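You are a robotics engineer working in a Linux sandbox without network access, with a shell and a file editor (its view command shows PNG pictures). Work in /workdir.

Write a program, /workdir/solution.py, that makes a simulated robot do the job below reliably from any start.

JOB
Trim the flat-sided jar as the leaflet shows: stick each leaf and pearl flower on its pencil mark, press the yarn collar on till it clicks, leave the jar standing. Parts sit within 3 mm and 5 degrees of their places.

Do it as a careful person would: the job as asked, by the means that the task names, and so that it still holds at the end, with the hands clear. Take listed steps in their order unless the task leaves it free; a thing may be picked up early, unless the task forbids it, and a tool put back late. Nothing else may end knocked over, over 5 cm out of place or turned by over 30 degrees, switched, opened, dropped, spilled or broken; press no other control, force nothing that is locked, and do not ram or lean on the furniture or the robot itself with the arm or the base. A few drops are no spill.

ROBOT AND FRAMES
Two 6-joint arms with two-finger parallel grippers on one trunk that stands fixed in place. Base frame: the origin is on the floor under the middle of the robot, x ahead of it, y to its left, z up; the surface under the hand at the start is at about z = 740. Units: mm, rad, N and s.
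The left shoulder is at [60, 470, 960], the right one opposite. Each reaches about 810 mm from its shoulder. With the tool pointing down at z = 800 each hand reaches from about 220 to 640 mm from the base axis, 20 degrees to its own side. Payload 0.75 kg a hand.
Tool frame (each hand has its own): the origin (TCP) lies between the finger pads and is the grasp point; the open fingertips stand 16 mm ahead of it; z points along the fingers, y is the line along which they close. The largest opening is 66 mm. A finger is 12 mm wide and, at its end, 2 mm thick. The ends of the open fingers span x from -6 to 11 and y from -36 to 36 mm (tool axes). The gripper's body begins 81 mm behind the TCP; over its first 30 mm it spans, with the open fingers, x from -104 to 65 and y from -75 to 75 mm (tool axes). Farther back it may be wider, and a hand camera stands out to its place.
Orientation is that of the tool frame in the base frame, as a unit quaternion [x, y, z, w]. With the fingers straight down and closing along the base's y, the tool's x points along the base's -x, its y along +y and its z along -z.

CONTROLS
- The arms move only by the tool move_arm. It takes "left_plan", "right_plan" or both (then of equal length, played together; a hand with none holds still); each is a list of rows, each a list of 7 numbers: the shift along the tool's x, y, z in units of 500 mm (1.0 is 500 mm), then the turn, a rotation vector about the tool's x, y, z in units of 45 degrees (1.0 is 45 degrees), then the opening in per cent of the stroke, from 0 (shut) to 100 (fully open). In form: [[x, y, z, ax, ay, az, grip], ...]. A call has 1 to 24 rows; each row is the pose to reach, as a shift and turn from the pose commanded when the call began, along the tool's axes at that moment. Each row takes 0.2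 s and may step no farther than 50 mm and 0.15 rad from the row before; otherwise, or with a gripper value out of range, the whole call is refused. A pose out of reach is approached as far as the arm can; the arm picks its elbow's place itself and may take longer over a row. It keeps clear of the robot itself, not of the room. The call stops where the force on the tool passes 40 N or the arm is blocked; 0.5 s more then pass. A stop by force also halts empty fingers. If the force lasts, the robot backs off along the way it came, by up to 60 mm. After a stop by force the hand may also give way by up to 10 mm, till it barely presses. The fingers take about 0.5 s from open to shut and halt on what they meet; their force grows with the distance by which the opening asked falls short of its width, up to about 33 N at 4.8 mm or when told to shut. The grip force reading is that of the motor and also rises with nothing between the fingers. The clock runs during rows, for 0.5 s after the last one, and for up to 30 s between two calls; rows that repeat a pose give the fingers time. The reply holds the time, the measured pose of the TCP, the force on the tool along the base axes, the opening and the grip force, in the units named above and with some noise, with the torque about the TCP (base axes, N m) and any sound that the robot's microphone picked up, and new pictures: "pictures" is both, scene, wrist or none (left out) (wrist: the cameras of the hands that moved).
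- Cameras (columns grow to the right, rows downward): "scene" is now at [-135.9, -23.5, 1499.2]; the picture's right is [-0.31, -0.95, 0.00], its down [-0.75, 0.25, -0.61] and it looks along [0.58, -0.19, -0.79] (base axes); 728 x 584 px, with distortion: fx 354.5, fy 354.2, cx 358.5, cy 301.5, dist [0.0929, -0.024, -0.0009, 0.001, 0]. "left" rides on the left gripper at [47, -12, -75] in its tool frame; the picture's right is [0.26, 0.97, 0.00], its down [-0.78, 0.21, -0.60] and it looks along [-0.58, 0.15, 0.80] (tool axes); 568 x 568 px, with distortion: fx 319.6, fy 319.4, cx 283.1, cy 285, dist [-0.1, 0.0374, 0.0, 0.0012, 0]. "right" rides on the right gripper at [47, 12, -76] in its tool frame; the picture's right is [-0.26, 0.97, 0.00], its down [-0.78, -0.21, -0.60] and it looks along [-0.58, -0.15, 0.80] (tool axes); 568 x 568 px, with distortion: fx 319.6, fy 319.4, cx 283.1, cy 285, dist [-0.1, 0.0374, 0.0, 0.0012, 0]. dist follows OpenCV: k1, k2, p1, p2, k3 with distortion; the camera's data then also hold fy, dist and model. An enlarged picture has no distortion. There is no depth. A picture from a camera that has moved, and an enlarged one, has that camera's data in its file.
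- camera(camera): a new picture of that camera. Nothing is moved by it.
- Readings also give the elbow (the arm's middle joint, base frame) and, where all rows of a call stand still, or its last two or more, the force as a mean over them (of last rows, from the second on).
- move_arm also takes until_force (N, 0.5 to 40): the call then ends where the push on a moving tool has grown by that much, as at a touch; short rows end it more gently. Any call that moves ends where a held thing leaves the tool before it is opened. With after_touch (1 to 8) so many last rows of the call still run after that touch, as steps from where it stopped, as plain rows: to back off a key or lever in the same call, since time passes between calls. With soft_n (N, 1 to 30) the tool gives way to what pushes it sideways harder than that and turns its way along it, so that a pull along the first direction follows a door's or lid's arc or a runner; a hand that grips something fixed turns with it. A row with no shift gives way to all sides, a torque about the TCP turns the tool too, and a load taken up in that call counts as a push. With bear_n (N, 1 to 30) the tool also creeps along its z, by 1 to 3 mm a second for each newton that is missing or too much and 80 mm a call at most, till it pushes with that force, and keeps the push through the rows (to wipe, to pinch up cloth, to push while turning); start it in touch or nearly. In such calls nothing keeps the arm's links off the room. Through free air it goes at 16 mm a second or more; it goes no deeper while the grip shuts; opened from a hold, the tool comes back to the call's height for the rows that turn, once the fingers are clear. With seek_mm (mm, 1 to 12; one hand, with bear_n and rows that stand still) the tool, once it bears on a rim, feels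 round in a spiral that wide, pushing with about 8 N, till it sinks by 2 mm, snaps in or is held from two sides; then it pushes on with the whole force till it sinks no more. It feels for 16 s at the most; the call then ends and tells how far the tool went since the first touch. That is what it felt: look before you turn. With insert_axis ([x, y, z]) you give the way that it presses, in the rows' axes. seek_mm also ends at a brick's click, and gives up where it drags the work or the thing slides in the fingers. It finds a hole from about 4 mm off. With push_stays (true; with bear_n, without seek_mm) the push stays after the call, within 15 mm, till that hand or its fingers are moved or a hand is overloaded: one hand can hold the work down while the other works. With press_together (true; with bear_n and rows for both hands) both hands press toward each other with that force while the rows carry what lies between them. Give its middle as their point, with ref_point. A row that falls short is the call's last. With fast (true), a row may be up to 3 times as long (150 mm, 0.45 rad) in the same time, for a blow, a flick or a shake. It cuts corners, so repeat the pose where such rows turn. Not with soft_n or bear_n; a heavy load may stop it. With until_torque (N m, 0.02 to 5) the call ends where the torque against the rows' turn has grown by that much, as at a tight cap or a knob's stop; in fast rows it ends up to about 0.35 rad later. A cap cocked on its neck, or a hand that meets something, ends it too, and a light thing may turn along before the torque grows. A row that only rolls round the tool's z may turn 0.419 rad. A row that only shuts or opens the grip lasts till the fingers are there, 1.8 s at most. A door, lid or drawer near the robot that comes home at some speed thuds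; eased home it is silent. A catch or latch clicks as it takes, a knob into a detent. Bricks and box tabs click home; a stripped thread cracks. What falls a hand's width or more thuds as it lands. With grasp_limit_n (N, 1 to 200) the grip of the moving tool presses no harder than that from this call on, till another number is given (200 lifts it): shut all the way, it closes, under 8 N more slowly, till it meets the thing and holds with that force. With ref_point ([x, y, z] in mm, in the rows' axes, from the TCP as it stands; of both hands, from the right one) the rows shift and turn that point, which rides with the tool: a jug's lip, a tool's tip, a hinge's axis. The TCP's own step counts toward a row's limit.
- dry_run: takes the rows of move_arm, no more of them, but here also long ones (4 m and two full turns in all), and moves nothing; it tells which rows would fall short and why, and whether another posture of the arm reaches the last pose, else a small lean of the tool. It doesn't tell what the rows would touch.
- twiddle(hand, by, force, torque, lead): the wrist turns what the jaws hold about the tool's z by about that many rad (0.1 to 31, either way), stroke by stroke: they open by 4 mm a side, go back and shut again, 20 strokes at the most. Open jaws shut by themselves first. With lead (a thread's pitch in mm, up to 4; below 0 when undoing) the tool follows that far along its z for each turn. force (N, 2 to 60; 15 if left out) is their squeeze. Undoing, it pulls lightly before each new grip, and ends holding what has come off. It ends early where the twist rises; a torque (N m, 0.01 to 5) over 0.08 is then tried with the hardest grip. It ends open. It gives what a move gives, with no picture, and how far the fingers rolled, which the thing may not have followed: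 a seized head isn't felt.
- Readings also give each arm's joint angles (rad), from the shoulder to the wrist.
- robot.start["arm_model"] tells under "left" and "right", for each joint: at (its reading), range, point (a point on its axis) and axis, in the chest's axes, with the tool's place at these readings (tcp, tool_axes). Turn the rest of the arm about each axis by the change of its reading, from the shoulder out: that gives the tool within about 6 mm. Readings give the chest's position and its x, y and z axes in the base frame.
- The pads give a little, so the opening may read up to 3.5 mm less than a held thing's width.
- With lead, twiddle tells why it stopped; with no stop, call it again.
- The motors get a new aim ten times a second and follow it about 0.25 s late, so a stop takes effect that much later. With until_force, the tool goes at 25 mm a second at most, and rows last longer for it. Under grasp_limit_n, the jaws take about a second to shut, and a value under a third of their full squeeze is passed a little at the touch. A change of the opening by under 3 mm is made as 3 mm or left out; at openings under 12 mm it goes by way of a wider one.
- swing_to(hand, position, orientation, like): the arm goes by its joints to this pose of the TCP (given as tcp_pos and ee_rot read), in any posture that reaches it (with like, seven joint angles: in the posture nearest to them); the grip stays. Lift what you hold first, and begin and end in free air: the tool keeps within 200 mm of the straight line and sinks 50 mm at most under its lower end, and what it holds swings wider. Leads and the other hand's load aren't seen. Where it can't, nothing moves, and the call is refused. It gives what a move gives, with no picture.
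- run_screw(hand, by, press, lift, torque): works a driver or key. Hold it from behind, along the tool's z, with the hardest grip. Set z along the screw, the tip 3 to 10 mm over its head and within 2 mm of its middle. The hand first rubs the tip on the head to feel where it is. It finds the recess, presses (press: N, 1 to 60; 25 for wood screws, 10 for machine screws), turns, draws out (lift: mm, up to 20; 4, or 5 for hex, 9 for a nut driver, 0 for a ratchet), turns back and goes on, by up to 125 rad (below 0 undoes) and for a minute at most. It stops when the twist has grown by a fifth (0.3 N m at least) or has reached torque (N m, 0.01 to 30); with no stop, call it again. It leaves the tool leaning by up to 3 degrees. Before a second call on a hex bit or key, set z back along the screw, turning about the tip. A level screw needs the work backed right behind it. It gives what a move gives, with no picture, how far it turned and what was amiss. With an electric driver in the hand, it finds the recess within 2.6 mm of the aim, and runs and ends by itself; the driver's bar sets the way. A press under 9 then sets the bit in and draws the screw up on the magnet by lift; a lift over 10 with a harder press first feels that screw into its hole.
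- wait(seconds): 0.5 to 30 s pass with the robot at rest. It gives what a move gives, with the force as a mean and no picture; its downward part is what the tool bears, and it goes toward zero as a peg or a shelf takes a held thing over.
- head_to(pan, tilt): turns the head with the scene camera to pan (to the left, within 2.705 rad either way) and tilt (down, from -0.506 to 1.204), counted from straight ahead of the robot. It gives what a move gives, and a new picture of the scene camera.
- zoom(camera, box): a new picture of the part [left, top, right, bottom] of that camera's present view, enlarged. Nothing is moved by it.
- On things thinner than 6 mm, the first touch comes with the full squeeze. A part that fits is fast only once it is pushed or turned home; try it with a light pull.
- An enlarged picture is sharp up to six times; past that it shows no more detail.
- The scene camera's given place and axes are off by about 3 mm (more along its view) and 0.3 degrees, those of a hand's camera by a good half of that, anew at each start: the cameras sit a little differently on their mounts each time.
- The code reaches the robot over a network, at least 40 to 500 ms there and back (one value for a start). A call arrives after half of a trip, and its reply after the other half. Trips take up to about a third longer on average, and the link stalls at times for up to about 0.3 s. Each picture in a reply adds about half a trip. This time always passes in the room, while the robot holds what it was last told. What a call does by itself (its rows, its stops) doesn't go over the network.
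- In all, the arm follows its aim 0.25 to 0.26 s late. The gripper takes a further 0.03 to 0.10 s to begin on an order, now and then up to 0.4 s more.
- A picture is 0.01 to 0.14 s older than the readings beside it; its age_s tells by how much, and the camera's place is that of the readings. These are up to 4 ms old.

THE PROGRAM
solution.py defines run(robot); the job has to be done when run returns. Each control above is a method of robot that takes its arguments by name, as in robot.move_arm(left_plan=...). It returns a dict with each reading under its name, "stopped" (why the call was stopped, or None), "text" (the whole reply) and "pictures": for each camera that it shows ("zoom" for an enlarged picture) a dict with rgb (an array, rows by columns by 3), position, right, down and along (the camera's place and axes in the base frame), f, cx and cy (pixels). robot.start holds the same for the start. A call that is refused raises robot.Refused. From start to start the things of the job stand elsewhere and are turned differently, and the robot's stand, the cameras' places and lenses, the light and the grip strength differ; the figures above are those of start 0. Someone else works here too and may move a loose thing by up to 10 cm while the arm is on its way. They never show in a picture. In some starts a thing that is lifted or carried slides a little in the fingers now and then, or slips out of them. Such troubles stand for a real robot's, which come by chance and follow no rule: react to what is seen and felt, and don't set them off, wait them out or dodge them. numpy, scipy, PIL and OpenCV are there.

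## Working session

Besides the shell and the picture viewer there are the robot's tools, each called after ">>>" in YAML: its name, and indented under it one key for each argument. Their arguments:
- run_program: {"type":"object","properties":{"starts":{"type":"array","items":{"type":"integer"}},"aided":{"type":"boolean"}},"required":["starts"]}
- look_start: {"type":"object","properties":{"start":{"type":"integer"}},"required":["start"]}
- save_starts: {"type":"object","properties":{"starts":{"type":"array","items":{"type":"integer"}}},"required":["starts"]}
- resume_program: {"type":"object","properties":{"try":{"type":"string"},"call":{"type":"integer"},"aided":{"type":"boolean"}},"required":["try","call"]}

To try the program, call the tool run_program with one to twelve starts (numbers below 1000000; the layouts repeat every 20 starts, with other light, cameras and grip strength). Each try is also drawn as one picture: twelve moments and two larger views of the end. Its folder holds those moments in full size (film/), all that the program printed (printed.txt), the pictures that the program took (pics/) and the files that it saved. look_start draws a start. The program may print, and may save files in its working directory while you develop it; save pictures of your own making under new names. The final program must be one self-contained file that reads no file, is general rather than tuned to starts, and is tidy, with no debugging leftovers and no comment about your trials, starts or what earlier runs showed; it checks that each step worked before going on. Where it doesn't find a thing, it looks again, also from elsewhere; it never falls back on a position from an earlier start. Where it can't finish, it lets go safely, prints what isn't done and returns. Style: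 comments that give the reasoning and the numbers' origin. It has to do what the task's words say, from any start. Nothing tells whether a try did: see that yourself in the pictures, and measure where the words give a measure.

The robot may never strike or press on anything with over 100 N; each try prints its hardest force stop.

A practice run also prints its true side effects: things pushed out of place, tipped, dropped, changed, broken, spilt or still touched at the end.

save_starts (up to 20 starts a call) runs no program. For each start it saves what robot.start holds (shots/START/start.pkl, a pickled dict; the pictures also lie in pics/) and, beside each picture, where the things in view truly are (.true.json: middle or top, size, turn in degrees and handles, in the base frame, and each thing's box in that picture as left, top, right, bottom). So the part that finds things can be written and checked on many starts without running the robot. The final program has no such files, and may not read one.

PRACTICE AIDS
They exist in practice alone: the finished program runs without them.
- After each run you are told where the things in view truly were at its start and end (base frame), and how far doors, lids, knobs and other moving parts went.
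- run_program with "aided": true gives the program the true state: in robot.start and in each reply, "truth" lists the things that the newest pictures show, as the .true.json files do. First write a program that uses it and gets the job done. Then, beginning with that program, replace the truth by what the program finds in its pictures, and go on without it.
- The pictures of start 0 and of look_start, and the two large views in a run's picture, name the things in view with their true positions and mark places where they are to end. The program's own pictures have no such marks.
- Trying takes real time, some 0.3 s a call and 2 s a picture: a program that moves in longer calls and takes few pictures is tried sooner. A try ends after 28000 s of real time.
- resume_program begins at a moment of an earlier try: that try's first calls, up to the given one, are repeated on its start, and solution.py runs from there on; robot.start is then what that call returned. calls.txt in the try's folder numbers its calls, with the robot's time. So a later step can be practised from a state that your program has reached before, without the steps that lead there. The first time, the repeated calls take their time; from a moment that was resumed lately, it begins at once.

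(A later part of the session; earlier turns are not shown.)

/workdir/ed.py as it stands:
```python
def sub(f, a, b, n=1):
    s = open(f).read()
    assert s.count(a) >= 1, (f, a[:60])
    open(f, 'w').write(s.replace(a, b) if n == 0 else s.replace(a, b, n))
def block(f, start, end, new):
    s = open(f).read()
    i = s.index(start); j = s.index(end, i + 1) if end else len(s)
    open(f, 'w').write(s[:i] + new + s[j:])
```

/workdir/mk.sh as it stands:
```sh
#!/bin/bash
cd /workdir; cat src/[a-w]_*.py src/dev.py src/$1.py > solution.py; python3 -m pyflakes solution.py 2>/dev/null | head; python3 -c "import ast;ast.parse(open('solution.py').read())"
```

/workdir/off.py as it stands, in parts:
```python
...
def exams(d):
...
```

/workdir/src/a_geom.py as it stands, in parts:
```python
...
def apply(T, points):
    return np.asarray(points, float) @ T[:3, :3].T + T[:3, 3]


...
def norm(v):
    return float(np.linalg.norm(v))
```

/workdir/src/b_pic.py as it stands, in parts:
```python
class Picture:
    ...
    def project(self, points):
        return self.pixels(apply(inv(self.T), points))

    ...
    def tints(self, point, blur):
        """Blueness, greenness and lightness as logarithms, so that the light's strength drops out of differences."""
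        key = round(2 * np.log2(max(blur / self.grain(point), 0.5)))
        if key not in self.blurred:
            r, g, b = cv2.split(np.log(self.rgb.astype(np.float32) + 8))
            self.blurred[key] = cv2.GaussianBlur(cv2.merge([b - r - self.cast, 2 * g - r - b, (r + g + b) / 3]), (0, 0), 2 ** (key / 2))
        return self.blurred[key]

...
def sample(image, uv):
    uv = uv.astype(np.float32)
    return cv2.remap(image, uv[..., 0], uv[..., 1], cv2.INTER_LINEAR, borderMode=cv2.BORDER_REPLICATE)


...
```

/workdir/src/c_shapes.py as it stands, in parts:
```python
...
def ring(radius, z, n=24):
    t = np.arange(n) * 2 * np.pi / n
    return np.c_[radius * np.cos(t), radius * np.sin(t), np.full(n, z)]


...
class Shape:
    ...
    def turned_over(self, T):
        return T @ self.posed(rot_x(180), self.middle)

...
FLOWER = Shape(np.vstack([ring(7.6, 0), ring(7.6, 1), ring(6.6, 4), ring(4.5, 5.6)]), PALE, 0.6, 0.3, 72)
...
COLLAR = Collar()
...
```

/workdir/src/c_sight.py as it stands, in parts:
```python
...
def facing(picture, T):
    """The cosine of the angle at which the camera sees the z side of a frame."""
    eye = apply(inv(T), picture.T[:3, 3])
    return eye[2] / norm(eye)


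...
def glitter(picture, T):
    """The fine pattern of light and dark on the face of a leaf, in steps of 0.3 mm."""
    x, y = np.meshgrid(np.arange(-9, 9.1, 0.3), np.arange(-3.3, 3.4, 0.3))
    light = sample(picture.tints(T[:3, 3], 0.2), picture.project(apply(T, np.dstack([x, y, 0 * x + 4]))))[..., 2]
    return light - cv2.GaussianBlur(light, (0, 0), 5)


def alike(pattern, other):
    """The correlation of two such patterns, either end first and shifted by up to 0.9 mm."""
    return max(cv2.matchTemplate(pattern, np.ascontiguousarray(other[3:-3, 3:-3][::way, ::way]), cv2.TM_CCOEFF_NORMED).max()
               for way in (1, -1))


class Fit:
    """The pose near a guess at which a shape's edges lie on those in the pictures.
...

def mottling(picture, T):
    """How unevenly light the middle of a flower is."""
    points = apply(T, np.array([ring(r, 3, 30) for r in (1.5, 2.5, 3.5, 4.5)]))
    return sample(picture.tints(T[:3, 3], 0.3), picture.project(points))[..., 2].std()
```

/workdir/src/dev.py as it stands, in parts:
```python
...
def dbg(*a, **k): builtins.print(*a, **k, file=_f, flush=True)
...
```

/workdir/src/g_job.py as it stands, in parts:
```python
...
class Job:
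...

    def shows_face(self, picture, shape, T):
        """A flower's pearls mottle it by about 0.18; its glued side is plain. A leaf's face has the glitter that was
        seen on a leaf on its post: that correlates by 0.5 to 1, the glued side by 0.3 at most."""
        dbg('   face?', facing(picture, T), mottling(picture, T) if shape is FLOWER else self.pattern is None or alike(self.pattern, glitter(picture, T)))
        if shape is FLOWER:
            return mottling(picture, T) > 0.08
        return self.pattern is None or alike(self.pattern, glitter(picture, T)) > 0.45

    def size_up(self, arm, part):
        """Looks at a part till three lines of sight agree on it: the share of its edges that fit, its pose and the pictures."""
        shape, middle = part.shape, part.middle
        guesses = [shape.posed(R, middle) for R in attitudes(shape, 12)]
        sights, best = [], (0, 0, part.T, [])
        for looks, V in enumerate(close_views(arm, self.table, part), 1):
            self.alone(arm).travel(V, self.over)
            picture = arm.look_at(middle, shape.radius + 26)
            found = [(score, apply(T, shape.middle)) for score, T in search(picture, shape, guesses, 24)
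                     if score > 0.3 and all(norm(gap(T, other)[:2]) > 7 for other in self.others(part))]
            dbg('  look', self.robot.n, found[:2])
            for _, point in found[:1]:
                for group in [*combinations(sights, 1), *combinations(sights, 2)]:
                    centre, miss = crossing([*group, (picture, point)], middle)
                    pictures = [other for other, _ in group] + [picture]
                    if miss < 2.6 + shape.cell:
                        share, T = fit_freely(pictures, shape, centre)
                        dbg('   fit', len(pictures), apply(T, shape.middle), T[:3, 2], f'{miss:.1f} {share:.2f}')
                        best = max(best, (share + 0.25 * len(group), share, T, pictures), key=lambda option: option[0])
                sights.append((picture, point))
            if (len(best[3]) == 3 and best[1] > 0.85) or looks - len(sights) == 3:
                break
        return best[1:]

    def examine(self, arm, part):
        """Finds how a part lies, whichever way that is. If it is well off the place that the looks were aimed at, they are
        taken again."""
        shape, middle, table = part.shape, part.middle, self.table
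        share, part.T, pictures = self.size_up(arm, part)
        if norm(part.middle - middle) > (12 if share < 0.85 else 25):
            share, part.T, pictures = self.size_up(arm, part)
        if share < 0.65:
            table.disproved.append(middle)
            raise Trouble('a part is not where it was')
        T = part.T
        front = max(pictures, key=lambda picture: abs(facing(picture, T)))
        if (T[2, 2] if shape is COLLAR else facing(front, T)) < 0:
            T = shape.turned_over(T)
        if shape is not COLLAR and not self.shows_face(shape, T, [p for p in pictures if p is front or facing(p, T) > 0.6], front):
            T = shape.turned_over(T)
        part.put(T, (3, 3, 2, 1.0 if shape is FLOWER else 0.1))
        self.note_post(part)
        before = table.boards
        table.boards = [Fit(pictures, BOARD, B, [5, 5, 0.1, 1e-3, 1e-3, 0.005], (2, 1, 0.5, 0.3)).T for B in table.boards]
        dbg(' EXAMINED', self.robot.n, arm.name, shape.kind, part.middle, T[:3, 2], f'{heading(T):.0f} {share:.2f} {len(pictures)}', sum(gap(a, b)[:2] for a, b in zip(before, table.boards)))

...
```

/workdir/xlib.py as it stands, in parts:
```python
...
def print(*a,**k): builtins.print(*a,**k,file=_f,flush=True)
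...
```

```bash
cd /workdir && cat > t_face.py <<'E'
from off import *
import itertools
def mott(picture,T,z,rs):
    pts=np.array([ring(r,z,30) for r in rs]); v=sample(picture.tints(T[:3,3],0.3),picture.project(apply(T,pts)))[...,2].ravel()
    A=np.c_[pts.reshape(-1,3)[:,:2],np.ones(v.size)]
    return v.std(),(v-A@np.linalg.lstsq(A,v,rcond=None)[0]).std()
for d in sys.argv[1:]:
    last=None
    for c,P,sh in exams(d):
        if c['shape']!='FLOWER' or c['T'] is None or c['truth'] is None or 'flower' not in c['truth']['name'] or norm(c['truth']['centre']-apply(c['T'],sh.middle))>8: continue
        if c['truth']['centre']==last: continue
        last=c['truth']['centre']; T=c['T']; out=[]
        for p in P:
            U=T if facing(p,T)>0 else sh.turned_over(T)
            # centre on this picture
            f=Fit([p],sh,U,[1.5,1.5,1,1e-3,1e-3,1e-3])
            out.append('%.2f: %.3f %.3f | %.3f'%(facing(p,U),*mott(p,U,5.6,(1,2,3,4)),mott(p,U,5.6,(1,2,3))[1]))
        print(d[-3:],P[0].n,c['truth']['tilt'],'   '.join(out))
E
python3 t_face.py 038_start102 038_start103 038_start105 037_start100 037_start101 2>&1 | cut -c1-170
```

```text
102 337 0 1.00: 0.228 0.227 | 0.232   0.75: 0.193 0.191 | 0.190   0.75: 0.200 0.195 | 0.188
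102 369 90 0.05: 0.073 0.024 | 0.017   0.59: 0.029 0.008 | 0.006   0.12: 0.102 0.034 | 0.026   0.72: 0.055 0.030 | 0.010   0.05: 0.139 0.038 | 0.035
102 394 180 1.00: 0.002 0.001 | 0.001   0.78: 0.002 0.002 | 0.002   0.58: 0.003 0.002 | 0.002
103 292 0 1.00: 0.169 0.166 | 0.164   0.75: 0.142 0.140 | 0.136   0.75: 0.135 0.129 | 0.133
103 323 0 1.00: 0.214 0.206 | 0.199   0.75: 0.208 0.202 | 0.187   0.56: 0.182 0.171 | 0.156
103 355 0 1.00: 0.177 0.174 | 0.174   0.75: 0.162 0.162 | 0.168   0.74: 0.145 0.143 | 0.148
103 389 180 1.00: 0.013 0.005 | 0.003   0.76: 0.012 0.006 | 0.003   0.57: 0.011 0.004 | 0.002
103 442 74 0.23: 0.059 0.058 | 0.052   0.39: 0.060 0.059 | 0.058   0.39: 0.075 0.015 | 0.009
103 463 180 1.00: 0.001 0.001 | 0.001   0.79: 0.001 0.001 | 0.001   0.59: 0.001 0.001 | 0.001
103 483 0 1.00: 0.172 0.168 | 0.168   0.77: 0.162 0.161 | 0.167   0.59: 0.133 0.130 | 0.117
103 527 0 1.00: 0.177 0.174 | 0.171   0.76: 0.151 0.150 | 0.156   0.74: 0.137 0.134 | 0.137
103 551 0 1.00: 0.180 0.179 | 0.178   0.76: 0.154 0.153 | 0.142   0.57: 0.150 0.149 | 0.129
103 582 0 1.00: 0.185 0.183 | 0.182   0.75: 0.159 0.158 | 0.152   0.56: 0.140 0.139 | 0.121
103 773 90 0.14: 0.152 0.145 | 0.117   0.52: 0.247 0.242 | 0.206   0.28: 0.147 0.074 | 0.052
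105 285 0 1.00: 0.126 0.123 | 0.128   0.77: 0.097 0.096 | 0.092   0.73: 0.123 0.118 | 0.116
105 309 0 1.00: 0.157 0.155 | 0.158   0.78: 0.133 0.132 | 0.131   0.59: 0.100 0.093 | 0.076
105 339 0 1.00: 0.162 0.160 | 0.164   0.78: 0.116 0.115 | 0.125   0.72: 0.098 0.092 | 0.090
101 367 0 0.93: 0.203 0.202 | 0.204   0.69: 0.178 0.177 | 0.175   0.72: 0.164 0.162 | 0.158
101 395 0 0.93: 0.213 0.213 | 0.213   0.71: 0.199 0.199 | 0.205   0.70: 0.153 0.152 | 0.152
101 422 0 0.92: 0.198 0.197 | 0.200   0.70: 0.203 0.202 | 0.206   0.71: 0.149 0.148 | 0.149
101 529 0 0.93: 0.195 0.194 | 0.197   0.70: 0.204 0.204 | 0.207   0.71: 0.154 0.153 | 0.153
```

```bash
cd /workdir && python3 - <<'E'
from ed import *
block('src/c_sight.py','def mottling(',None,'''def mottling(picture, T):
    """How unevenly light the top of a flower is round its middle, leaving out the even slope of a shadow."""
    points = np.array([ring(r, 5.6, 30) for r in (1, 2, 3)])
    light = sample(picture.tints(T[:3, 3], 0.3), picture.project(apply(T, points)))[..., 2].ravel()
    plane = points.reshape(-1, 3)
    return (light - plane @ np.linalg.lstsq(plane, light, rcond=None)[0]).std()


''')
block('src/g_job.py','    def shows_face(','    def size_up','''    def shows_face(self, shape, T, pictures):
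        """Whether the side of a part that the pictures show, the first most squarely, is its face. Pearls mottle a flower
        by 0.06 to 0.2, its glued side is plain to 0.01. A leaf's face has the glitter that was seen on a leaf on its
        post: that correlates by 0.5 to 1, the glued side by 0.3 at most."""
        dbg('   face?', [(facing(p, T), mottling(p, T) if shape is FLOWER else self.pattern is None or alike(self.pattern, glitter(p, T))) for p in pictures])
        if shape is FLOWER:
            return mottling(pictures[0], T) > 0.03
        square = pictures[:1] + [picture for picture in pictures[1:] if facing(picture, T) > 0.6]
        return self.pattern is None or any(alike(self.pattern, glitter(picture, T)) > 0.45 for picture in square)

''')
sub('src/g_job.py',"""        front = max(pictures, key=lambda picture: abs(facing(picture, T)))
        if (T[2, 2] if shape is COLLAR else facing(front, T)) < 0:
            T = shape.turned_over(T)
        if shape is not COLLAR and not self.shows_face(shape, T, [p for p in pictures if p is front or facing(p, T) > 0.6], front):
""","""        pictures.sort(key=lambda picture: -abs(facing(picture, T)))
        if (T[2, 2] if shape is COLLAR else facing(pictures[0], T)) < 0:
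            T = shape.turned_over(T)
        if shape is not COLLAR and not self.shows_face(shape, T, pictures):
""")
E
./mk.sh x6; cat mock.py | head -90; time python3 mock.py 2>&1 | tail -25
```

```text
# kinematic mock: perfect sight, to find reach problems.  python3 mock.py [layouts] 
from off import *
import re,traceback,off
LAG*=0; GIVE*=0; DRIFT*=0
def layout(n):
    txt=open('/workdir/starts.txt').read().split('--- ')[1+n]; out=[]
    for l in txt.split('\n')[1:]:
        m=re.match(r'\s+(.*?) \[(.*?)\] \[(.*?)\] (\S+) (\S+)',l)
        if m: out.append((m[1],np.array(eval(m[2])),float(m[4]),float(m[5])))
    return out
class World:
    Refused=RuntimeError
    def __init__(s,n,rng=None):
        r,_=load(n); s.start=r.start; s.n=0; L=layout(n); s.log=[]
        s.k={a:Arm(r,a) for a in('left','right')}; s.cmd={a:s.k[a].fk(s.k[a].q)[0] for a in s.k}; s.open={a:66 for a in s.k}; s.held={}
        s.things=[]; s.boards=[]; s.leaflet=(np.array([2000,0,873.]),-90)
        for name,c,yaw,tilt in L:
            if 'jar' in name and 'leaflet' not in name: s.jar=Thing(Jar(),standing(c[0],c[1],yaw),[1]*4)
            elif 'board' in name: s.boards.append(pose(rot_z(yaw),(c[0],c[1],740)))
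            elif 'leaflet' in name: s.leaflet=(c,yaw)
            elif 'collar' in name: s.things.append(Thing(COLLAR,pose(rot_z(yaw)@rot_y(tilt),c),[1]*4))
            elif 'leaf' in name: s.things.append(Thing(LEAF,pose(rot_z(yaw),(c[0],c[1],770)),[1]*4))
            elif 'flower' in name: s.things.append(Thing(FLOWER,pose(rot_z(yaw),(c[0],c[1],770)),[1]*4))
        s.boards.sort(key=lambda B:-B[1,3])
        for shape,B,P in((LEAF,s.boards[0],[(35.3,-65),(35.3,0),(35.3,65)]),(FLOWER,s.boards[1],[(-45.6,-45.8),(29.4,-45.8),(-45.6,29.2),(29.4,29.2)])):
            for p in P:
                T=B@shift(*p,30)
                if not any(t.shape is shape and norm(t.T[:3,3]-T[:3,3])<25 for t in s.things): s.things.append(Thing(shape,T,[1]*4)); s.log.append('added')
        s.boards.sort(key=lambda B:-B[1,3]); s.pic=Picture(r.start['pictures']['scene']); s.far=0
    def reply(s,**k):
        r=dict(stopped=None,text='',clock=s.n,**k)
        for a,A in s.k.items():
            T=A.fk(A.q)[0]; r.update({a+'_ee_rot':Rotation.from_matrix(T[:3,:3]).as_quat(),a+'_tcp_pos':T[:3,3],a+'_joint angles':np.insert(A.q,2,0),a+'_grip_width':s.open[a],a+'_ft_force':[0,0,15]})
        return r
    def swing_to(s,hand,position,orientation,like):
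        s.k[hand].q=np.array(like)[JOINTS]; s.cmd[hand]=s.k[hand].fk(s.k[hand].q)[0]; return s.reply()
    def move_arm(s,left_plan=None,right_plan=None,**o):
        s.n+=1; a='left' if left_plan else 'right'; rows=left_plan or right_plan; A=s.k[a]; C=s.cmd[a]; text=''
        for row in rows:
            T=C@pose(turn(np.array(row[3:6])*np.pi/4),np.array(row[:3])*500); lim=A.limits; A.limits=lim+[-.03,.03]; q=A.ik(T,A.q); A.limits=lim
            if q is None or (apply(T,BODY)<[186,np.inf,830]).all(1).any(): text='out of reach'; s.log.append(('short',a,T[:3,3].round(),q is None)); break
            A.q=q; s.cmd[a]=T; s.watch(a,T)
        w=rows[-1][6]*.655; T=s.cmd[a]
        if a in s.held:
            t,h=s.held[a]
            if t is s.jar:
                for x in s.things:
                    if getattr(x,'on',0): x.T=T@h@inv(t.T)@x.T
            t.T=T@h
            if w>s.open[a]+1: del s.held[a]; s.release(t)
        elif w<1:
            for t in s.things+[s.jar]:
                if t.shape in PARTS and getattr(t,'on',0): continue
                p=apply(inv(T),apply(t.T,NECK if t is s.jar else t.shape.middle))
                if abs(p[0]-3)<12 and abs(p[1])<s.open[a]/2 and -8<p[2]<17.5 and s.open[a]>5: s.held[a]=(t,inv(T)@t.T); s.open[a]=width(t.shape,inv(T)@t.T)-1; break
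        if a not in s.held: s.open[a]=w
        r=s.reply(heard='snap'); r['text']=text; return r
    def release(s,t):
        if t is s.jar:
            z=t.T[:3,2]; s.jar.T=standing(*apply(t.T,NECK)[:2],heading(t.T)) if is_upright(t.T) else lying(*t.T[:2,3],heading(t.T))
        else:
            n=t.T[2,2]; low=apply(t.T,t.shape.cloud)[:,2].min(); s.log.append(('rel',round(n,2))) if n<.9 else 0
            if t.shape is COLLAR and low>830: return
            up=n>.33 or t.shape is COLLAR
            t.T=t.shape.posed(rot_z(heading(t.T) if n>.9 else np.random.uniform(0,360))@rot_x(0 if up else 180),t.middle)
            t.T=raised(t.T,LEVELS[abs(LEVELS-low).argmin()]-apply(t.T,t.shape.cloud)[:,2].min()); t.on=t.T[2,3]>785
    def watch(s,a,T):
        c,yaw=s.leaflet; P=apply(T,[(-104,0,-81),(-104,0,-111),(65,0,-81),(0,75,-81),(0,-75,-81),(0,36,16),(0,-36,16)])
        Q=apply(inv(pose(rot_z(yaw),c)),P); near=(abs(Q[:,0])<200)&(P[:,2]<1010)
        if near.any(): s.far=max(s.far,(150+Q[:,1]-(P[:,2]-873)*.45)[near].max())
def patch(W):
    def true(thing):
        if thing.shape.__class__ is Jar: return W.jar
        return min((t for t in W.things if t.shape is thing.shape),key=lambda t:norm(t.T[:3,3]-thing.T[:3,3]))
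    class F: face_shown=True; share=1; good=True; pearls=1
    class P:
        def hide(s,*a): pass
    def see(s,thing,picture=None,others=()):
        T=true(thing).T
        if norm(T[:3,3]-thing.T[:3,3])>40: return None
        if thing.shape in PARTS: T=T@pose(rot_z(thing.shape.period*round(wrap(heading(thing.T)-heading(T))/thing.shape.period)))
        thing.T=T; s.seen=getattr(s,'seen',0)+1; return F
    Arm.see=see; Arm.locate=lambda s,t:0; Arm.look_at=lambda s,*a:P(); Arm.find_mount=lambda s:setattr(s,'mount',s.mount.copy())
    Arm.doubt=lambda s,t,T:1.0 if getattr(s,'seen',0)>=3 else 2.5
    def rec(p,shape,T,*a): f=F(); f.T=T; return f
    off.__dict__['recognise']=rec; off.__dict__['glitter']=lambda *a:0; off.__dict__['Fit']=lambda p,sh,T,*a:rec(p,sh,T)
    def examine(s,arm,part):
        t=true(part); views=close_views(arm,s.table,part); W.views=getattr(W,'views',[])+[[round(np.degrees(np.arccos(((V@arm.mount)[2,3]-part.middle[2])/norm((V@arm.mount)[:3,3]-part.middle)))) for V in views]]
        if len(views)<3: W.log.append(('views',arm.name,len(views)))
        if norm(t.middle-part.middle)>30 or len(views)<2: raise Trouble('not examined')
0  OK 188 leaflet -118 [332.  -8.] 30 bed 362,-92,30 0s Cr[ 374. -114.] Tr Tr Cr[332.  -8.] []
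1  OK 203 leaflet -150 [332.  -2.] 25 bed 350,-92,25 0s Cr[ 361. -115.] Tr Tr Cr[332.  -2.] Rl 0 to -45 []
2  OK 190 leaflet -150 [368.  -2.] 40 bed 416,-62,40 0s Cr[432. -81.] Tr Tr Cr[368.  -2.] []
3  OK 192 leaflet -150 [368.  -2.] 35 bed 416,-68,35 0s Cr[430. -88.] Tr Tr Cr[368.  -2.] ['added']
4  OK 191 leaflet -150 [368.  -2.] 40 bed 416,-62,40 0s Cr[432. -81.] Tr Tr Cr[368.  -2.] ['added']
5  OK 190 leaflet -150 [368.  -2.] 45 bed 416,-68,45 0s Cr[434. -86.] Tr Tr Cr[368.  -2.] []
6  OK 189 leaflet -150 [332.  -2.] 35 bed 392,-50,35 2s Cr[406. -70.] Tr Tr Cr[332.  -2.] []
7  OK 185 leaflet -67 [332.  -2.] 30 bed 362,-92,30 0s Cr[ 374. -114.] Tr Tr Cr[332.  -2.] []
8  OK 190 leaflet -150 [332.  -2.] 25 bed 350,-92,25 1s Cr[ 361. -115.] Tr Tr Cr[332.  -2.] []
9  OK 192 leaflet -150 [368.  -2.] 35 bed 416,-68,35 0s Cr[430. -88.] Tr Tr Cr[368.  -2.] []
10  OK 189 leaflet -150 [368.  -2.] 35 bed 416,-68,35 0s Cr[430. -88.] Tr Tr Cr[368.  -2.] []
11  OK 207 leaflet -138 [338.  -2.] 30 bed 368,-80,30 0s Cr[ 380. -102.] Tr Tr Cr[338.  -2.] Rl 0 to -45 ['added']
12  OK 207 leaflet -150 [332.  -2.] 50 bed 434,-56,50 2s Cr[453. -72.] Tr Tr Cr[332.  -2.] Rl 0 to -30 []
13  OK 191 leaflet -124 [332.  -2.] 30 bed 362,-80,30 1s Cr[ 374. -102.] Tr Tr Cr[332.  -2.] ['added']
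14  OK 206 leaflet -150 [326. -14.] 25 bed 350,-104,25 0s Cr[ 361. -127.] Tr Tr Cr[326. -14.] Rl 0 to -45 []
15  OK 189 leaflet -150 [362.  -2.] 40 bed 416,-62,40 0s Cr[432. -81.] Tr Tr Cr[362.  -2.] ['added', 'added']
16  OK 191 leaflet -150 [332.  -2.] 30 bed 362,-80,30 1s Cr[ 374. -102.] Tr Tr Cr[332.  -2.] []
17  OK 203 leaflet -150 [362.  -2.] 40 bed 416,-62,40 0s Cr[432. -81.] Tr Tr Cr[362.  -2.] Rl 0 to -30 []
18  OK 188 leaflet -150 [332.  -2.] 30 bed 374,-62,30 1s Cr[386. -84.] Tr Tr Cr[332.  -2.] []
19  OK 191 leaflet -148 [308. -26.] 25 bed 338,-122,25 0s Cr[ 349. -145.] Tr Tr Cr[308. -26.] []
real	2m7.886s
user	2m12.059s
sys	0m3.782s
```

>>> run_program:
  starts: [100,101,102,104,106,108,69,56,112,114,117,119]

```text
start 100: the program ran to its end; ended at 518 s after 292 calls; force stops 0; side effects: none; picture: runs/039_start100/film.png
truly, at the start (base frame, mm): flat-sided jar middle [455.0, -100.0, 804.0], turned -90.0 degrees; glitter leaf middle [326.0, 132.0, 772.0], turned -92.0 degrees; glitter leaf middle [391.0, 130.0, 772.0], turned -92.0 degrees; glitter leaf middle [456.0, 128.0, 772.0], turned -92.0 degrees; large pearl flower middle [409.0, -325.0, 773.0], turned -80.0 degrees; large pearl flower middle [423.0, -399.0, 773.0], turned -63.0 degrees; large pearl flower middle [483.0, -312.0, 773.0], turned -46.0 degrees; yarn collar middle [468.0, 189.0, 766.0], turned -77.0 degrees; leaf board middle [392.0, 165.0, 755.0], turned -92.0 degrees; flower board middle [462.0, -362.0, 755.0], turned -80.0 degrees; jar leaflet middle [710.0, 5.0, 873.0], turned -78.0 degrees
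truly, at the end (base frame, mm): flat-sided jar middle [325.0, -9.0, 804.0], turned 25.0 degrees; glitter leaf middle [318.0, -41.0, 821.0], turned 25.0 degrees; glitter leaf middle [337.0, -33.0, 823.0], turned -152.0 degrees; glitter leaf middle [354.0, -25.0, 819.0], turned -155.0 degrees; yarn collar middle [325.0, -9.0, 860.0], turned -118.0 degrees; flower board middle [461.0, -361.0, 755.0], turned -80.0 degrees; leaf board middle [392.0, 165.0, 755.0], turned -92.0 degrees
The jar is trimmed.

start 101: the program ran to its end; ended at 669 s after 362 calls; force stops 0; side effects: none; picture: runs/039_start101/film.png
truly, at the start (base frame, mm): flat-sided jar middle [455.0, -100.0, 804.0], turned -90.0 degrees; glitter leaf middle [331.0, 141.0, 772.0], turned -86.0 degrees; glitter leaf middle [395.0, 145.0, 772.0], turned -86.0 degrees; glitter leaf middle [460.0, 150.0, 772.0], turned -86.0 degrees; large pearl flower middle [344.0, -278.0, 773.0], turned -87.0 degrees; large pearl flower middle [348.0, -353.0, 773.0], turned -70.0 degrees; large pearl flower middle [419.0, -273.0, 773.0], turned -53.0 degrees; large pearl flower middle [423.0, -348.0, 773.0], turned -36.0 degrees; yarn collar middle [271.0, 103.0, 762.0], turned -8.0 degrees; leaf board middle [393.0, 180.0, 755.0], turned -86.0 degrees; flower board middle [391.0, -320.0, 755.0], turned -87.0 degrees; jar leaflet middle [702.0, -120.0, 873.0], turned -86.0 degrees
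truly, at the end (base frame, mm): flat-sided jar middle [330.0, 0.0, 804.0], turned 17.0 degrees; glitter leaf middle [320.0, -32.0, 820.0], turned 17.0 degrees; glitter leaf middle [337.0, -26.0, 824.0], turned 25.0 degrees; glitter leaf middle [356.0, -21.0, 820.0], turned -163.0 degrees; yarn collar middle [330.0, 0.0, 860.0], turned -45.0 degrees; flower board middle [391.0, -319.0, 755.0], turned -87.0 degrees; leaf board middle [391.0, 181.0, 755.0], turned -86.0 degrees
The jar is trimmed.

start 102: the program ran to its end; ended at 697 s after 348 calls; force stops 0; side effects: none; picture: runs/039_start102/film.png
truly, at the start (base frame, mm): flat-sided jar middle [505.0, -50.0, 804.0], turned -90.0 degrees; glitter leaf middle [401.0, 195.0, 772.0], turned -79.0 degrees; glitter leaf middle [465.0, 208.0, 772.0], turned -79.0 degrees; glitter leaf middle [529.0, 220.0, 772.0], turned -79.0 degrees; large pearl flower middle [426.0, -208.0, 773.0], turned -101.0 degrees; large pearl flower middle [413.0, -282.0, 773.0], turned -84.0 degrees; large pearl flower middle [500.0, -222.0, 773.0], turned -67.0 degrees; large pearl flower middle [486.0, -296.0, 773.0], turned -50.0 degrees; yarn collar middle [343.0, 281.0, 766.0], turned -163.0 degrees; leaf board middle [458.0, 242.0, 755.0], turned -79.0 degrees; flower board middle [462.0, -261.0, 755.0], turned -101.0 degrees
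truly, at the end (base frame, mm): flat-sided jar middle [358.0, -5.0, 804.0], turned 39.0 degrees; glitter leaf middle [360.0, -38.0, 819.0], turned 39.0 degrees; glitter leaf middle [374.0, -26.0, 823.0], turned -150.0 degrees; glitter leaf middle [389.0, -14.0, 820.0], turned -141.0 degrees; yarn collar middle [358.0, -5.0, 860.0], turned -119.0 degrees; flower board middle [461.0, -261.0, 755.0], turned -100.0 degrees; leaf board middle [457.0, 242.0, 755.0], turned -79.0 degrees
Looking again: a part is not where it was
The jar is trimmed.

start 104: the program ran to its end; ended at 532 s after 303 calls; force stops 0; side effects: none; picture: runs/039_start104/film.png
truly, at the start (base frame, mm): flat-sided jar middle [505.0, -50.0, 804.0], turned -90.0 degrees; glitter leaf middle [396.0, 196.0, 772.0], turned -98.0 degrees; glitter leaf middle [461.0, 188.0, 772.0], turned -98.0 degrees; glitter leaf middle [525.0, 179.0, 772.0], turned -98.0 degrees; large pearl flower middle [461.0, -256.0, 773.0], turned -88.0 degrees; large pearl flower middle [536.0, -254.0, 773.0], turned -54.0 degrees; large pearl flower middle [539.0, -328.0, 773.0], turned -37.0 degrees; yarn collar middle [555.0, 254.0, 766.0], turned 118.0 degrees; leaf board middle [466.0, 222.0, 755.0], turned -98.0 degrees; flower board middle [508.0, -299.0, 755.0], turned -88.0 degrees
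truly, at the end (base frame, mm): flat-sided jar middle [364.0, -5.0, 804.0], turned 37.0 degrees; glitter leaf middle [366.0, -37.0, 819.0], turned 37.0 degrees; glitter leaf middle [381.0, -26.0, 822.0], turned -123.0 degrees; glitter leaf middle [397.0, -14.0, 821.0], turned -143.0 degrees; yarn collar middle [364.0, -5.0, 860.0], turned 8.0 degrees; flower board middle [507.0, -300.0, 755.0], turned -88.0 degrees; leaf board middle [467.0, 222.0, 755.0], turned -98.0 degrees
The jar is trimmed.

start 106: the program ran to its end; ended at 1330 s after 654 calls; force stops 0; side effects: none; picture: runs/039_start106/film.png
truly, at the start (base frame, mm): flat-sided jar middle [455.0, 50.0, 804.0], turned -90.0 degrees; glitter leaf middle [341.0, 308.0, 772.0], turned -77.0 degrees; glitter leaf middle [405.0, 322.0, 772.0], turned -77.0 degrees; glitter leaf middle [468.0, 336.0, 772.0], turned -77.0 degrees; large pearl flower middle [389.0, -188.0, 773.0], turned -88.0 degrees; large pearl flower middle [464.0, -185.0, 773.0], turned -54.0 degrees; large pearl flower middle [466.0, -260.0, 773.0], turned -37.0 degrees; yarn collar middle [444.0, 439.0, 766.0], turned -30.0 degrees; flower board middle [436.0, -231.0, 755.0], turned -88.0 degrees; leaf board middle [397.0, 356.0, 755.0], turned -77.0 degrees
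truly, at the end (base frame, mm): flat-sided jar middle [332.0, -3.0, 804.0], turned 40.0 degrees; glitter leaf middle [336.0, -35.0, 819.0], turned -140.0 degrees; glitter leaf middle [351.0, -23.0, 823.0], turned -139.0 degrees; glitter leaf middle [365.0, -11.0, 821.0], turned -140.0 degrees; yarn collar middle [332.0, -3.0, 860.0], turned -85.0 degrees; leaf board middle [399.0, 356.0, 755.0], turned -77.0 degrees; flower board middle [436.0, -238.0, 755.0], turned -89.0 degrees
Looking again: a part has come off the jar
Looking again: a part has come off the jar
Looking again: a part is not where it was
The jar is trimmed.

start 108: the program ran to its end; ended at 609 s after 341 calls; force stops 0; side effects: none; picture: runs/039_start108/film.png
truly, at the start (base frame, mm): flat-sided jar middle [455.0, -100.0, 804.0], turned -90.0 degrees; glitter leaf middle [335.0, 149.0, 772.0], turned -95.0 degrees; glitter leaf middle [400.0, 144.0, 772.0], turned -95.0 degrees; glitter leaf middle [465.0, 139.0, 772.0], turned -95.0 degrees; large pearl flower middle [414.0, -282.0, 773.0], turned -103.0 degrees; large pearl flower middle [397.0, -355.0, 773.0], turned -86.0 degrees; large pearl flower middle [487.0, -300.0, 773.0], turned -69.0 degrees; large pearl flower middle [470.0, -373.0, 773.0], turned -52.0 degrees; yarn collar middle [498.0, 257.0, 766.0], turned 70.0 degrees; leaf board middle [403.0, 179.0, 755.0], turned -95.0 degrees; flower board middle [447.0, -337.0, 755.0], turned -103.0 degrees; jar leaflet middle [724.0, -29.0, 873.0], turned -94.0 degrees
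truly, at the end (base frame, mm): flat-sided jar middle [335.0, -3.0, 804.0], turned 24.0 degrees; glitter leaf middle [328.0, -35.0, 821.0], turned 24.0 degrees; glitter leaf middle [347.0, -27.0, 822.0], turned -156.0 degrees; glitter leaf middle [364.0, -19.0, 819.0], turned -156.0 degrees; yarn collar middle [335.0, -3.0, 860.0], turned 67.0 degrees; flower board middle [447.0, -337.0, 755.0], turned -104.0 degrees; leaf board middle [402.0, 180.0, 755.0], turned -95.0 degrees
The jar is trimmed.

start 69: the program ran to its end; ended at 809 s after 376 calls; force stops 0; side effects: none; picture: runs/039_start69/film.png
truly, at the start (base frame, mm): flat-sided jar middle [505.0, -50.0, 804.0], turned -90.0 degrees; glitter leaf middle [405.0, 202.0, 772.0], turned -91.0 degrees; glitter leaf middle [470.0, 201.0, 772.0], turned -91.0 degrees; glitter leaf middle [535.0, 200.0, 772.0], turned -91.0 degrees; large pearl flower middle [476.0, -230.0, 773.0], turned -92.0 degrees; large pearl flower middle [474.0, -305.0, 773.0], turned -75.0 degrees; large pearl flower middle [551.0, -232.0, 773.0], turned -58.0 degrees; large pearl flower middle [549.0, -307.0, 773.0], turned -41.0 degrees; yarn collar middle [479.0, 316.0, 766.0], turned 156.0 degrees; flower board middle [520.0, -276.0, 755.0], turned -92.0 degrees; leaf board middle [470.0, 236.0, 755.0], turned -91.0 degrees
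truly, at the end (base frame, mm): flat-sided jar middle [361.0, -2.0, 804.0], turned 36.0 degrees; glitter leaf middle [362.0, -35.0, 820.0], turned 36.0 degrees; glitter leaf middle [377.0, -24.0, 823.0], turned -143.0 degrees; glitter leaf middle [393.0, -13.0, 820.0], turned -144.0 degrees; yarn collar middle [361.0, -2.0, 860.0], turned 50.0 degrees; leaf board middle [470.0, 236.0, 755.0], turned -91.0 degrees; flower board middle [519.0, -277.0, 755.0], turned -92.0 degrees
Looking again: the left arm fell short: stopped in row 5 (left hand): the held thing left the tool; the commanded pose is now the measured one
Looking again: the right arm fell short: stopped in row 20 (right hand): the held thing left the tool; the commanded pose is now the measured one
The jar is trimmed.

start 56: the program ran to its end; ended at 539 s after 304 calls; force stops 0; side effects: none; picture: runs/039_start56/film.png
truly, at the start (base frame, mm): flat-sided jar middle [427.0, -95.0, 804.0], turned -3.0 degrees; glitter leaf middle [349.0, 271.0, 772.0], turned -105.0 degrees; glitter leaf middle [411.0, 253.0, 772.0], turned -105.0 degrees; glitter leaf middle [474.0, 236.0, 772.0], turned -105.0 degrees; large pearl flower middle [422.0, -244.0, 773.0], turned -101.0 degrees; large pearl flower middle [407.0, -317.0, 773.0], turned -84.0 degrees; large pearl flower middle [496.0, -258.0, 773.0], turned -67.0 degrees; large pearl flower middle [481.0, -332.0, 773.0], turned -50.0 degrees; yarn collar middle [509.0, 353.0, 766.0], turned -63.0 degrees; leaf board middle [421.0, 287.0, 755.0], turned -105.0 degrees; flower board middle [457.0, -296.0, 755.0], turned -101.0 degrees
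truly, at the end (base frame, mm): flat-sided jar middle [333.0, -5.0, 804.0], turned 27.0 degrees; glitter leaf middle [346.0, -29.0, 822.0], turned -150.0 degrees; glitter leaf middle [328.0, -38.0, 819.0], turned 27.0 degrees; glitter leaf middle [364.0, -19.0, 820.0], turned -153.0 degrees; yarn collar middle [333.0, -5.0, 860.0], turned -63.0 degrees; leaf board middle [421.0, 287.0, 755.0], turned -105.0 degrees; flower board middle [456.0, -297.0, 755.0], turned -101.0 degrees
The jar is trimmed.

start 112: the program ran to its end; ended at 1117 s after 559 calls; force stops 0; side effects: none; picture: runs/039_start112/film.png
truly, at the start (base frame, mm): flat-sided jar middle [448.0, -44.0, 804.0], turned 5.0 degrees; glitter leaf middle [360.0, 343.0, 772.0], turned -100.0 degrees; glitter leaf middle [424.0, 331.0, 772.0], turned -100.0 degrees; glitter leaf middle [488.0, 320.0, 772.0], turned -100.0 degrees; large pearl flower middle [423.0, -184.0, 773.0], turned -114.0 degrees; large pearl flower middle [392.0, -252.0, 773.0], turned -97.0 degrees; large pearl flower middle [492.0, -215.0, 773.0], turned -80.0 degrees; yarn collar middle [564.0, 392.0, 762.0], turned 78.0 degrees; flower board middle [446.0, -244.0, 755.0], turned -114.0 degrees; leaf board middle [430.0, 366.0, 755.0], turned -100.0 degrees
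truly, at the end (base frame, mm): flat-sided jar middle [329.0, -3.0, 804.0], turned 47.0 degrees; glitter leaf middle [362.0, -8.0, 820.0], turned -133.0 degrees; glitter leaf middle [349.0, -22.0, 823.0], turned 48.0 degrees; yarn collar middle [329.0, -3.0, 860.0], turned -73.0 degrees; leaf board middle [427.0, 366.0, 755.0], turned -101.0 degrees; flower board middle [444.0, -244.0, 755.0], turned -114.0 degrees
Looking again: a part has come off the jar
Looking again: the fingers did not close on the part alone
Looking again: the jar is not where it was
The jar is trimmed.

start 114: the program ran to its end; ended at 574 s after 314 calls; force stops 0; side effects: none; picture: runs/039_start114/film.png
truly, at the start (base frame, mm): flat-sided jar middle [455.0, -150.0, 804.0], turned -90.0 degrees; glitter leaf middle [338.0, 121.0, 772.0], turned -101.0 degrees; glitter leaf middle [401.0, 108.0, 772.0], turned -101.0 degrees; glitter leaf middle [465.0, 96.0, 772.0], turned -101.0 degrees; large pearl flower middle [382.0, -359.0, 773.0], turned -89.0 degrees; large pearl flower middle [383.0, -434.0, 773.0], turned -72.0 degrees; large pearl flower middle [457.0, -358.0, 773.0], turned -55.0 degrees; large pearl flower middle [458.0, -433.0, 773.0], turned -38.0 degrees; yarn collar middle [502.0, 232.0, 763.0], turned -117.0 degrees; leaf board middle [408.0, 143.0, 755.0], turned -101.0 degrees; flower board middle [427.0, -403.0, 755.0], turned -89.0 degrees
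truly, at the end (base frame, mm): flat-sided jar middle [325.0, -12.0, 804.0], turned 30.0 degrees; glitter leaf middle [321.0, -45.0, 820.0], turned 30.0 degrees; glitter leaf middle [339.0, -35.0, 823.0], turned -150.0 degrees; glitter leaf middle [355.0, -26.0, 819.0], turned -150.0 degrees; yarn collar middle [325.0, -12.0, 860.0], turned -91.0 degrees; flower board middle [427.0, -403.0, 755.0], turned -89.0 degrees; leaf board middle [406.0, 143.0, 755.0], turned -102.0 degrees
The jar is trimmed.

start 117: the program ran to its end; ended at 594 s after 305 calls; force stops 0; side effects: none; picture: runs/039_start117/film.png
truly, at the start (base frame, mm): flat-sided jar middle [505.0, -50.0, 804.0], turned -90.0 degrees; glitter leaf middle [397.0, 230.0, 772.0], turned -104.0 degrees; glitter leaf middle [460.0, 214.0, 772.0], turned -104.0 degrees; glitter leaf middle [523.0, 199.0, 772.0], turned -104.0 degrees; large pearl flower middle [469.0, -224.0, 773.0], turned -102.0 degrees; large pearl flower middle [453.0, -297.0, 773.0], turned -85.0 degrees; large pearl flower middle [543.0, -240.0, 773.0], turned -68.0 degrees; yarn collar middle [587.0, 329.0, 762.0], turned 20.0 degrees; flower board middle [504.0, -278.0, 755.0], turned -102.0 degrees; leaf board middle [468.0, 248.0, 755.0], turned -104.0 degrees
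truly, at the end (base frame, mm): flat-sided jar middle [358.0, -2.0, 804.0], turned 37.0 degrees; glitter leaf middle [359.0, -36.0, 821.0], turned 37.0 degrees; glitter leaf middle [375.0, -23.0, 822.0], turned -136.0 degrees; glitter leaf middle [390.0, -12.0, 821.0], turned -143.0 degrees; yarn collar middle [358.0, -2.0, 860.0], turned 36.0 degrees; leaf board middle [464.0, 250.0, 755.0], turned -104.0 degrees; flower board middle [503.0, -278.0, 755.0], turned -102.0 degrees
The jar is trimmed.

start 119: the program ran to its end; ended at 588 s after 313 calls; force stops 0; side effects: none; picture: runs/039_start119/film.png
truly, at the start (base frame, mm): flat-sided jar middle [405.0, -150.0, 804.0], turned -90.0 degrees; glitter leaf middle [310.0, 100.0, 772.0], turned -96.0 degrees; glitter leaf middle [375.0, 94.0, 772.0], turned -96.0 degrees; glitter leaf middle [440.0, 87.0, 772.0], turned -96.0 degrees; large pearl flower middle [377.0, -410.0, 773.0], turned -90.0 degrees; large pearl flower middle [377.0, -485.0, 773.0], turned -73.0 degrees; large pearl flower middle [452.0, -409.0, 773.0], turned -56.0 degrees; large pearl flower middle [452.0, -484.0, 773.0], turned -39.0 degrees; yarn collar middle [446.0, 201.0, 766.0], turned -75.0 degrees; leaf board middle [379.0, 128.0, 755.0], turned -96.0 degrees; jar leaflet middle [677.0, -158.0, 873.0], turned -90.0 degrees; flower board middle [422.0, -454.0, 755.0], turned -90.0 degrees
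truly, at the end (base frame, mm): flat-sided jar middle [299.0, -33.0, 804.0], turned 13.0 degrees; glitter leaf middle [287.0, -64.0, 820.0], turned 12.0 degrees; glitter leaf middle [306.0, -59.0, 823.0], turned -7.0 degrees; glitter leaf middle [324.0, -55.0, 819.0], turned -167.0 degrees; large pearl flower middle [322.0, -57.0, 782.0], turned 13.0 degrees; yarn collar middle [299.0, -33.0, 860.0], turned -38.0 degrees; flower board middle [421.0, -454.0, 755.0], turned -90.0 degrees; leaf board middle [378.0, 129.0, 755.0], turned -96.0 degrees
Looking again: the fingers did not close on the part alone
The jar is trimmed.
```

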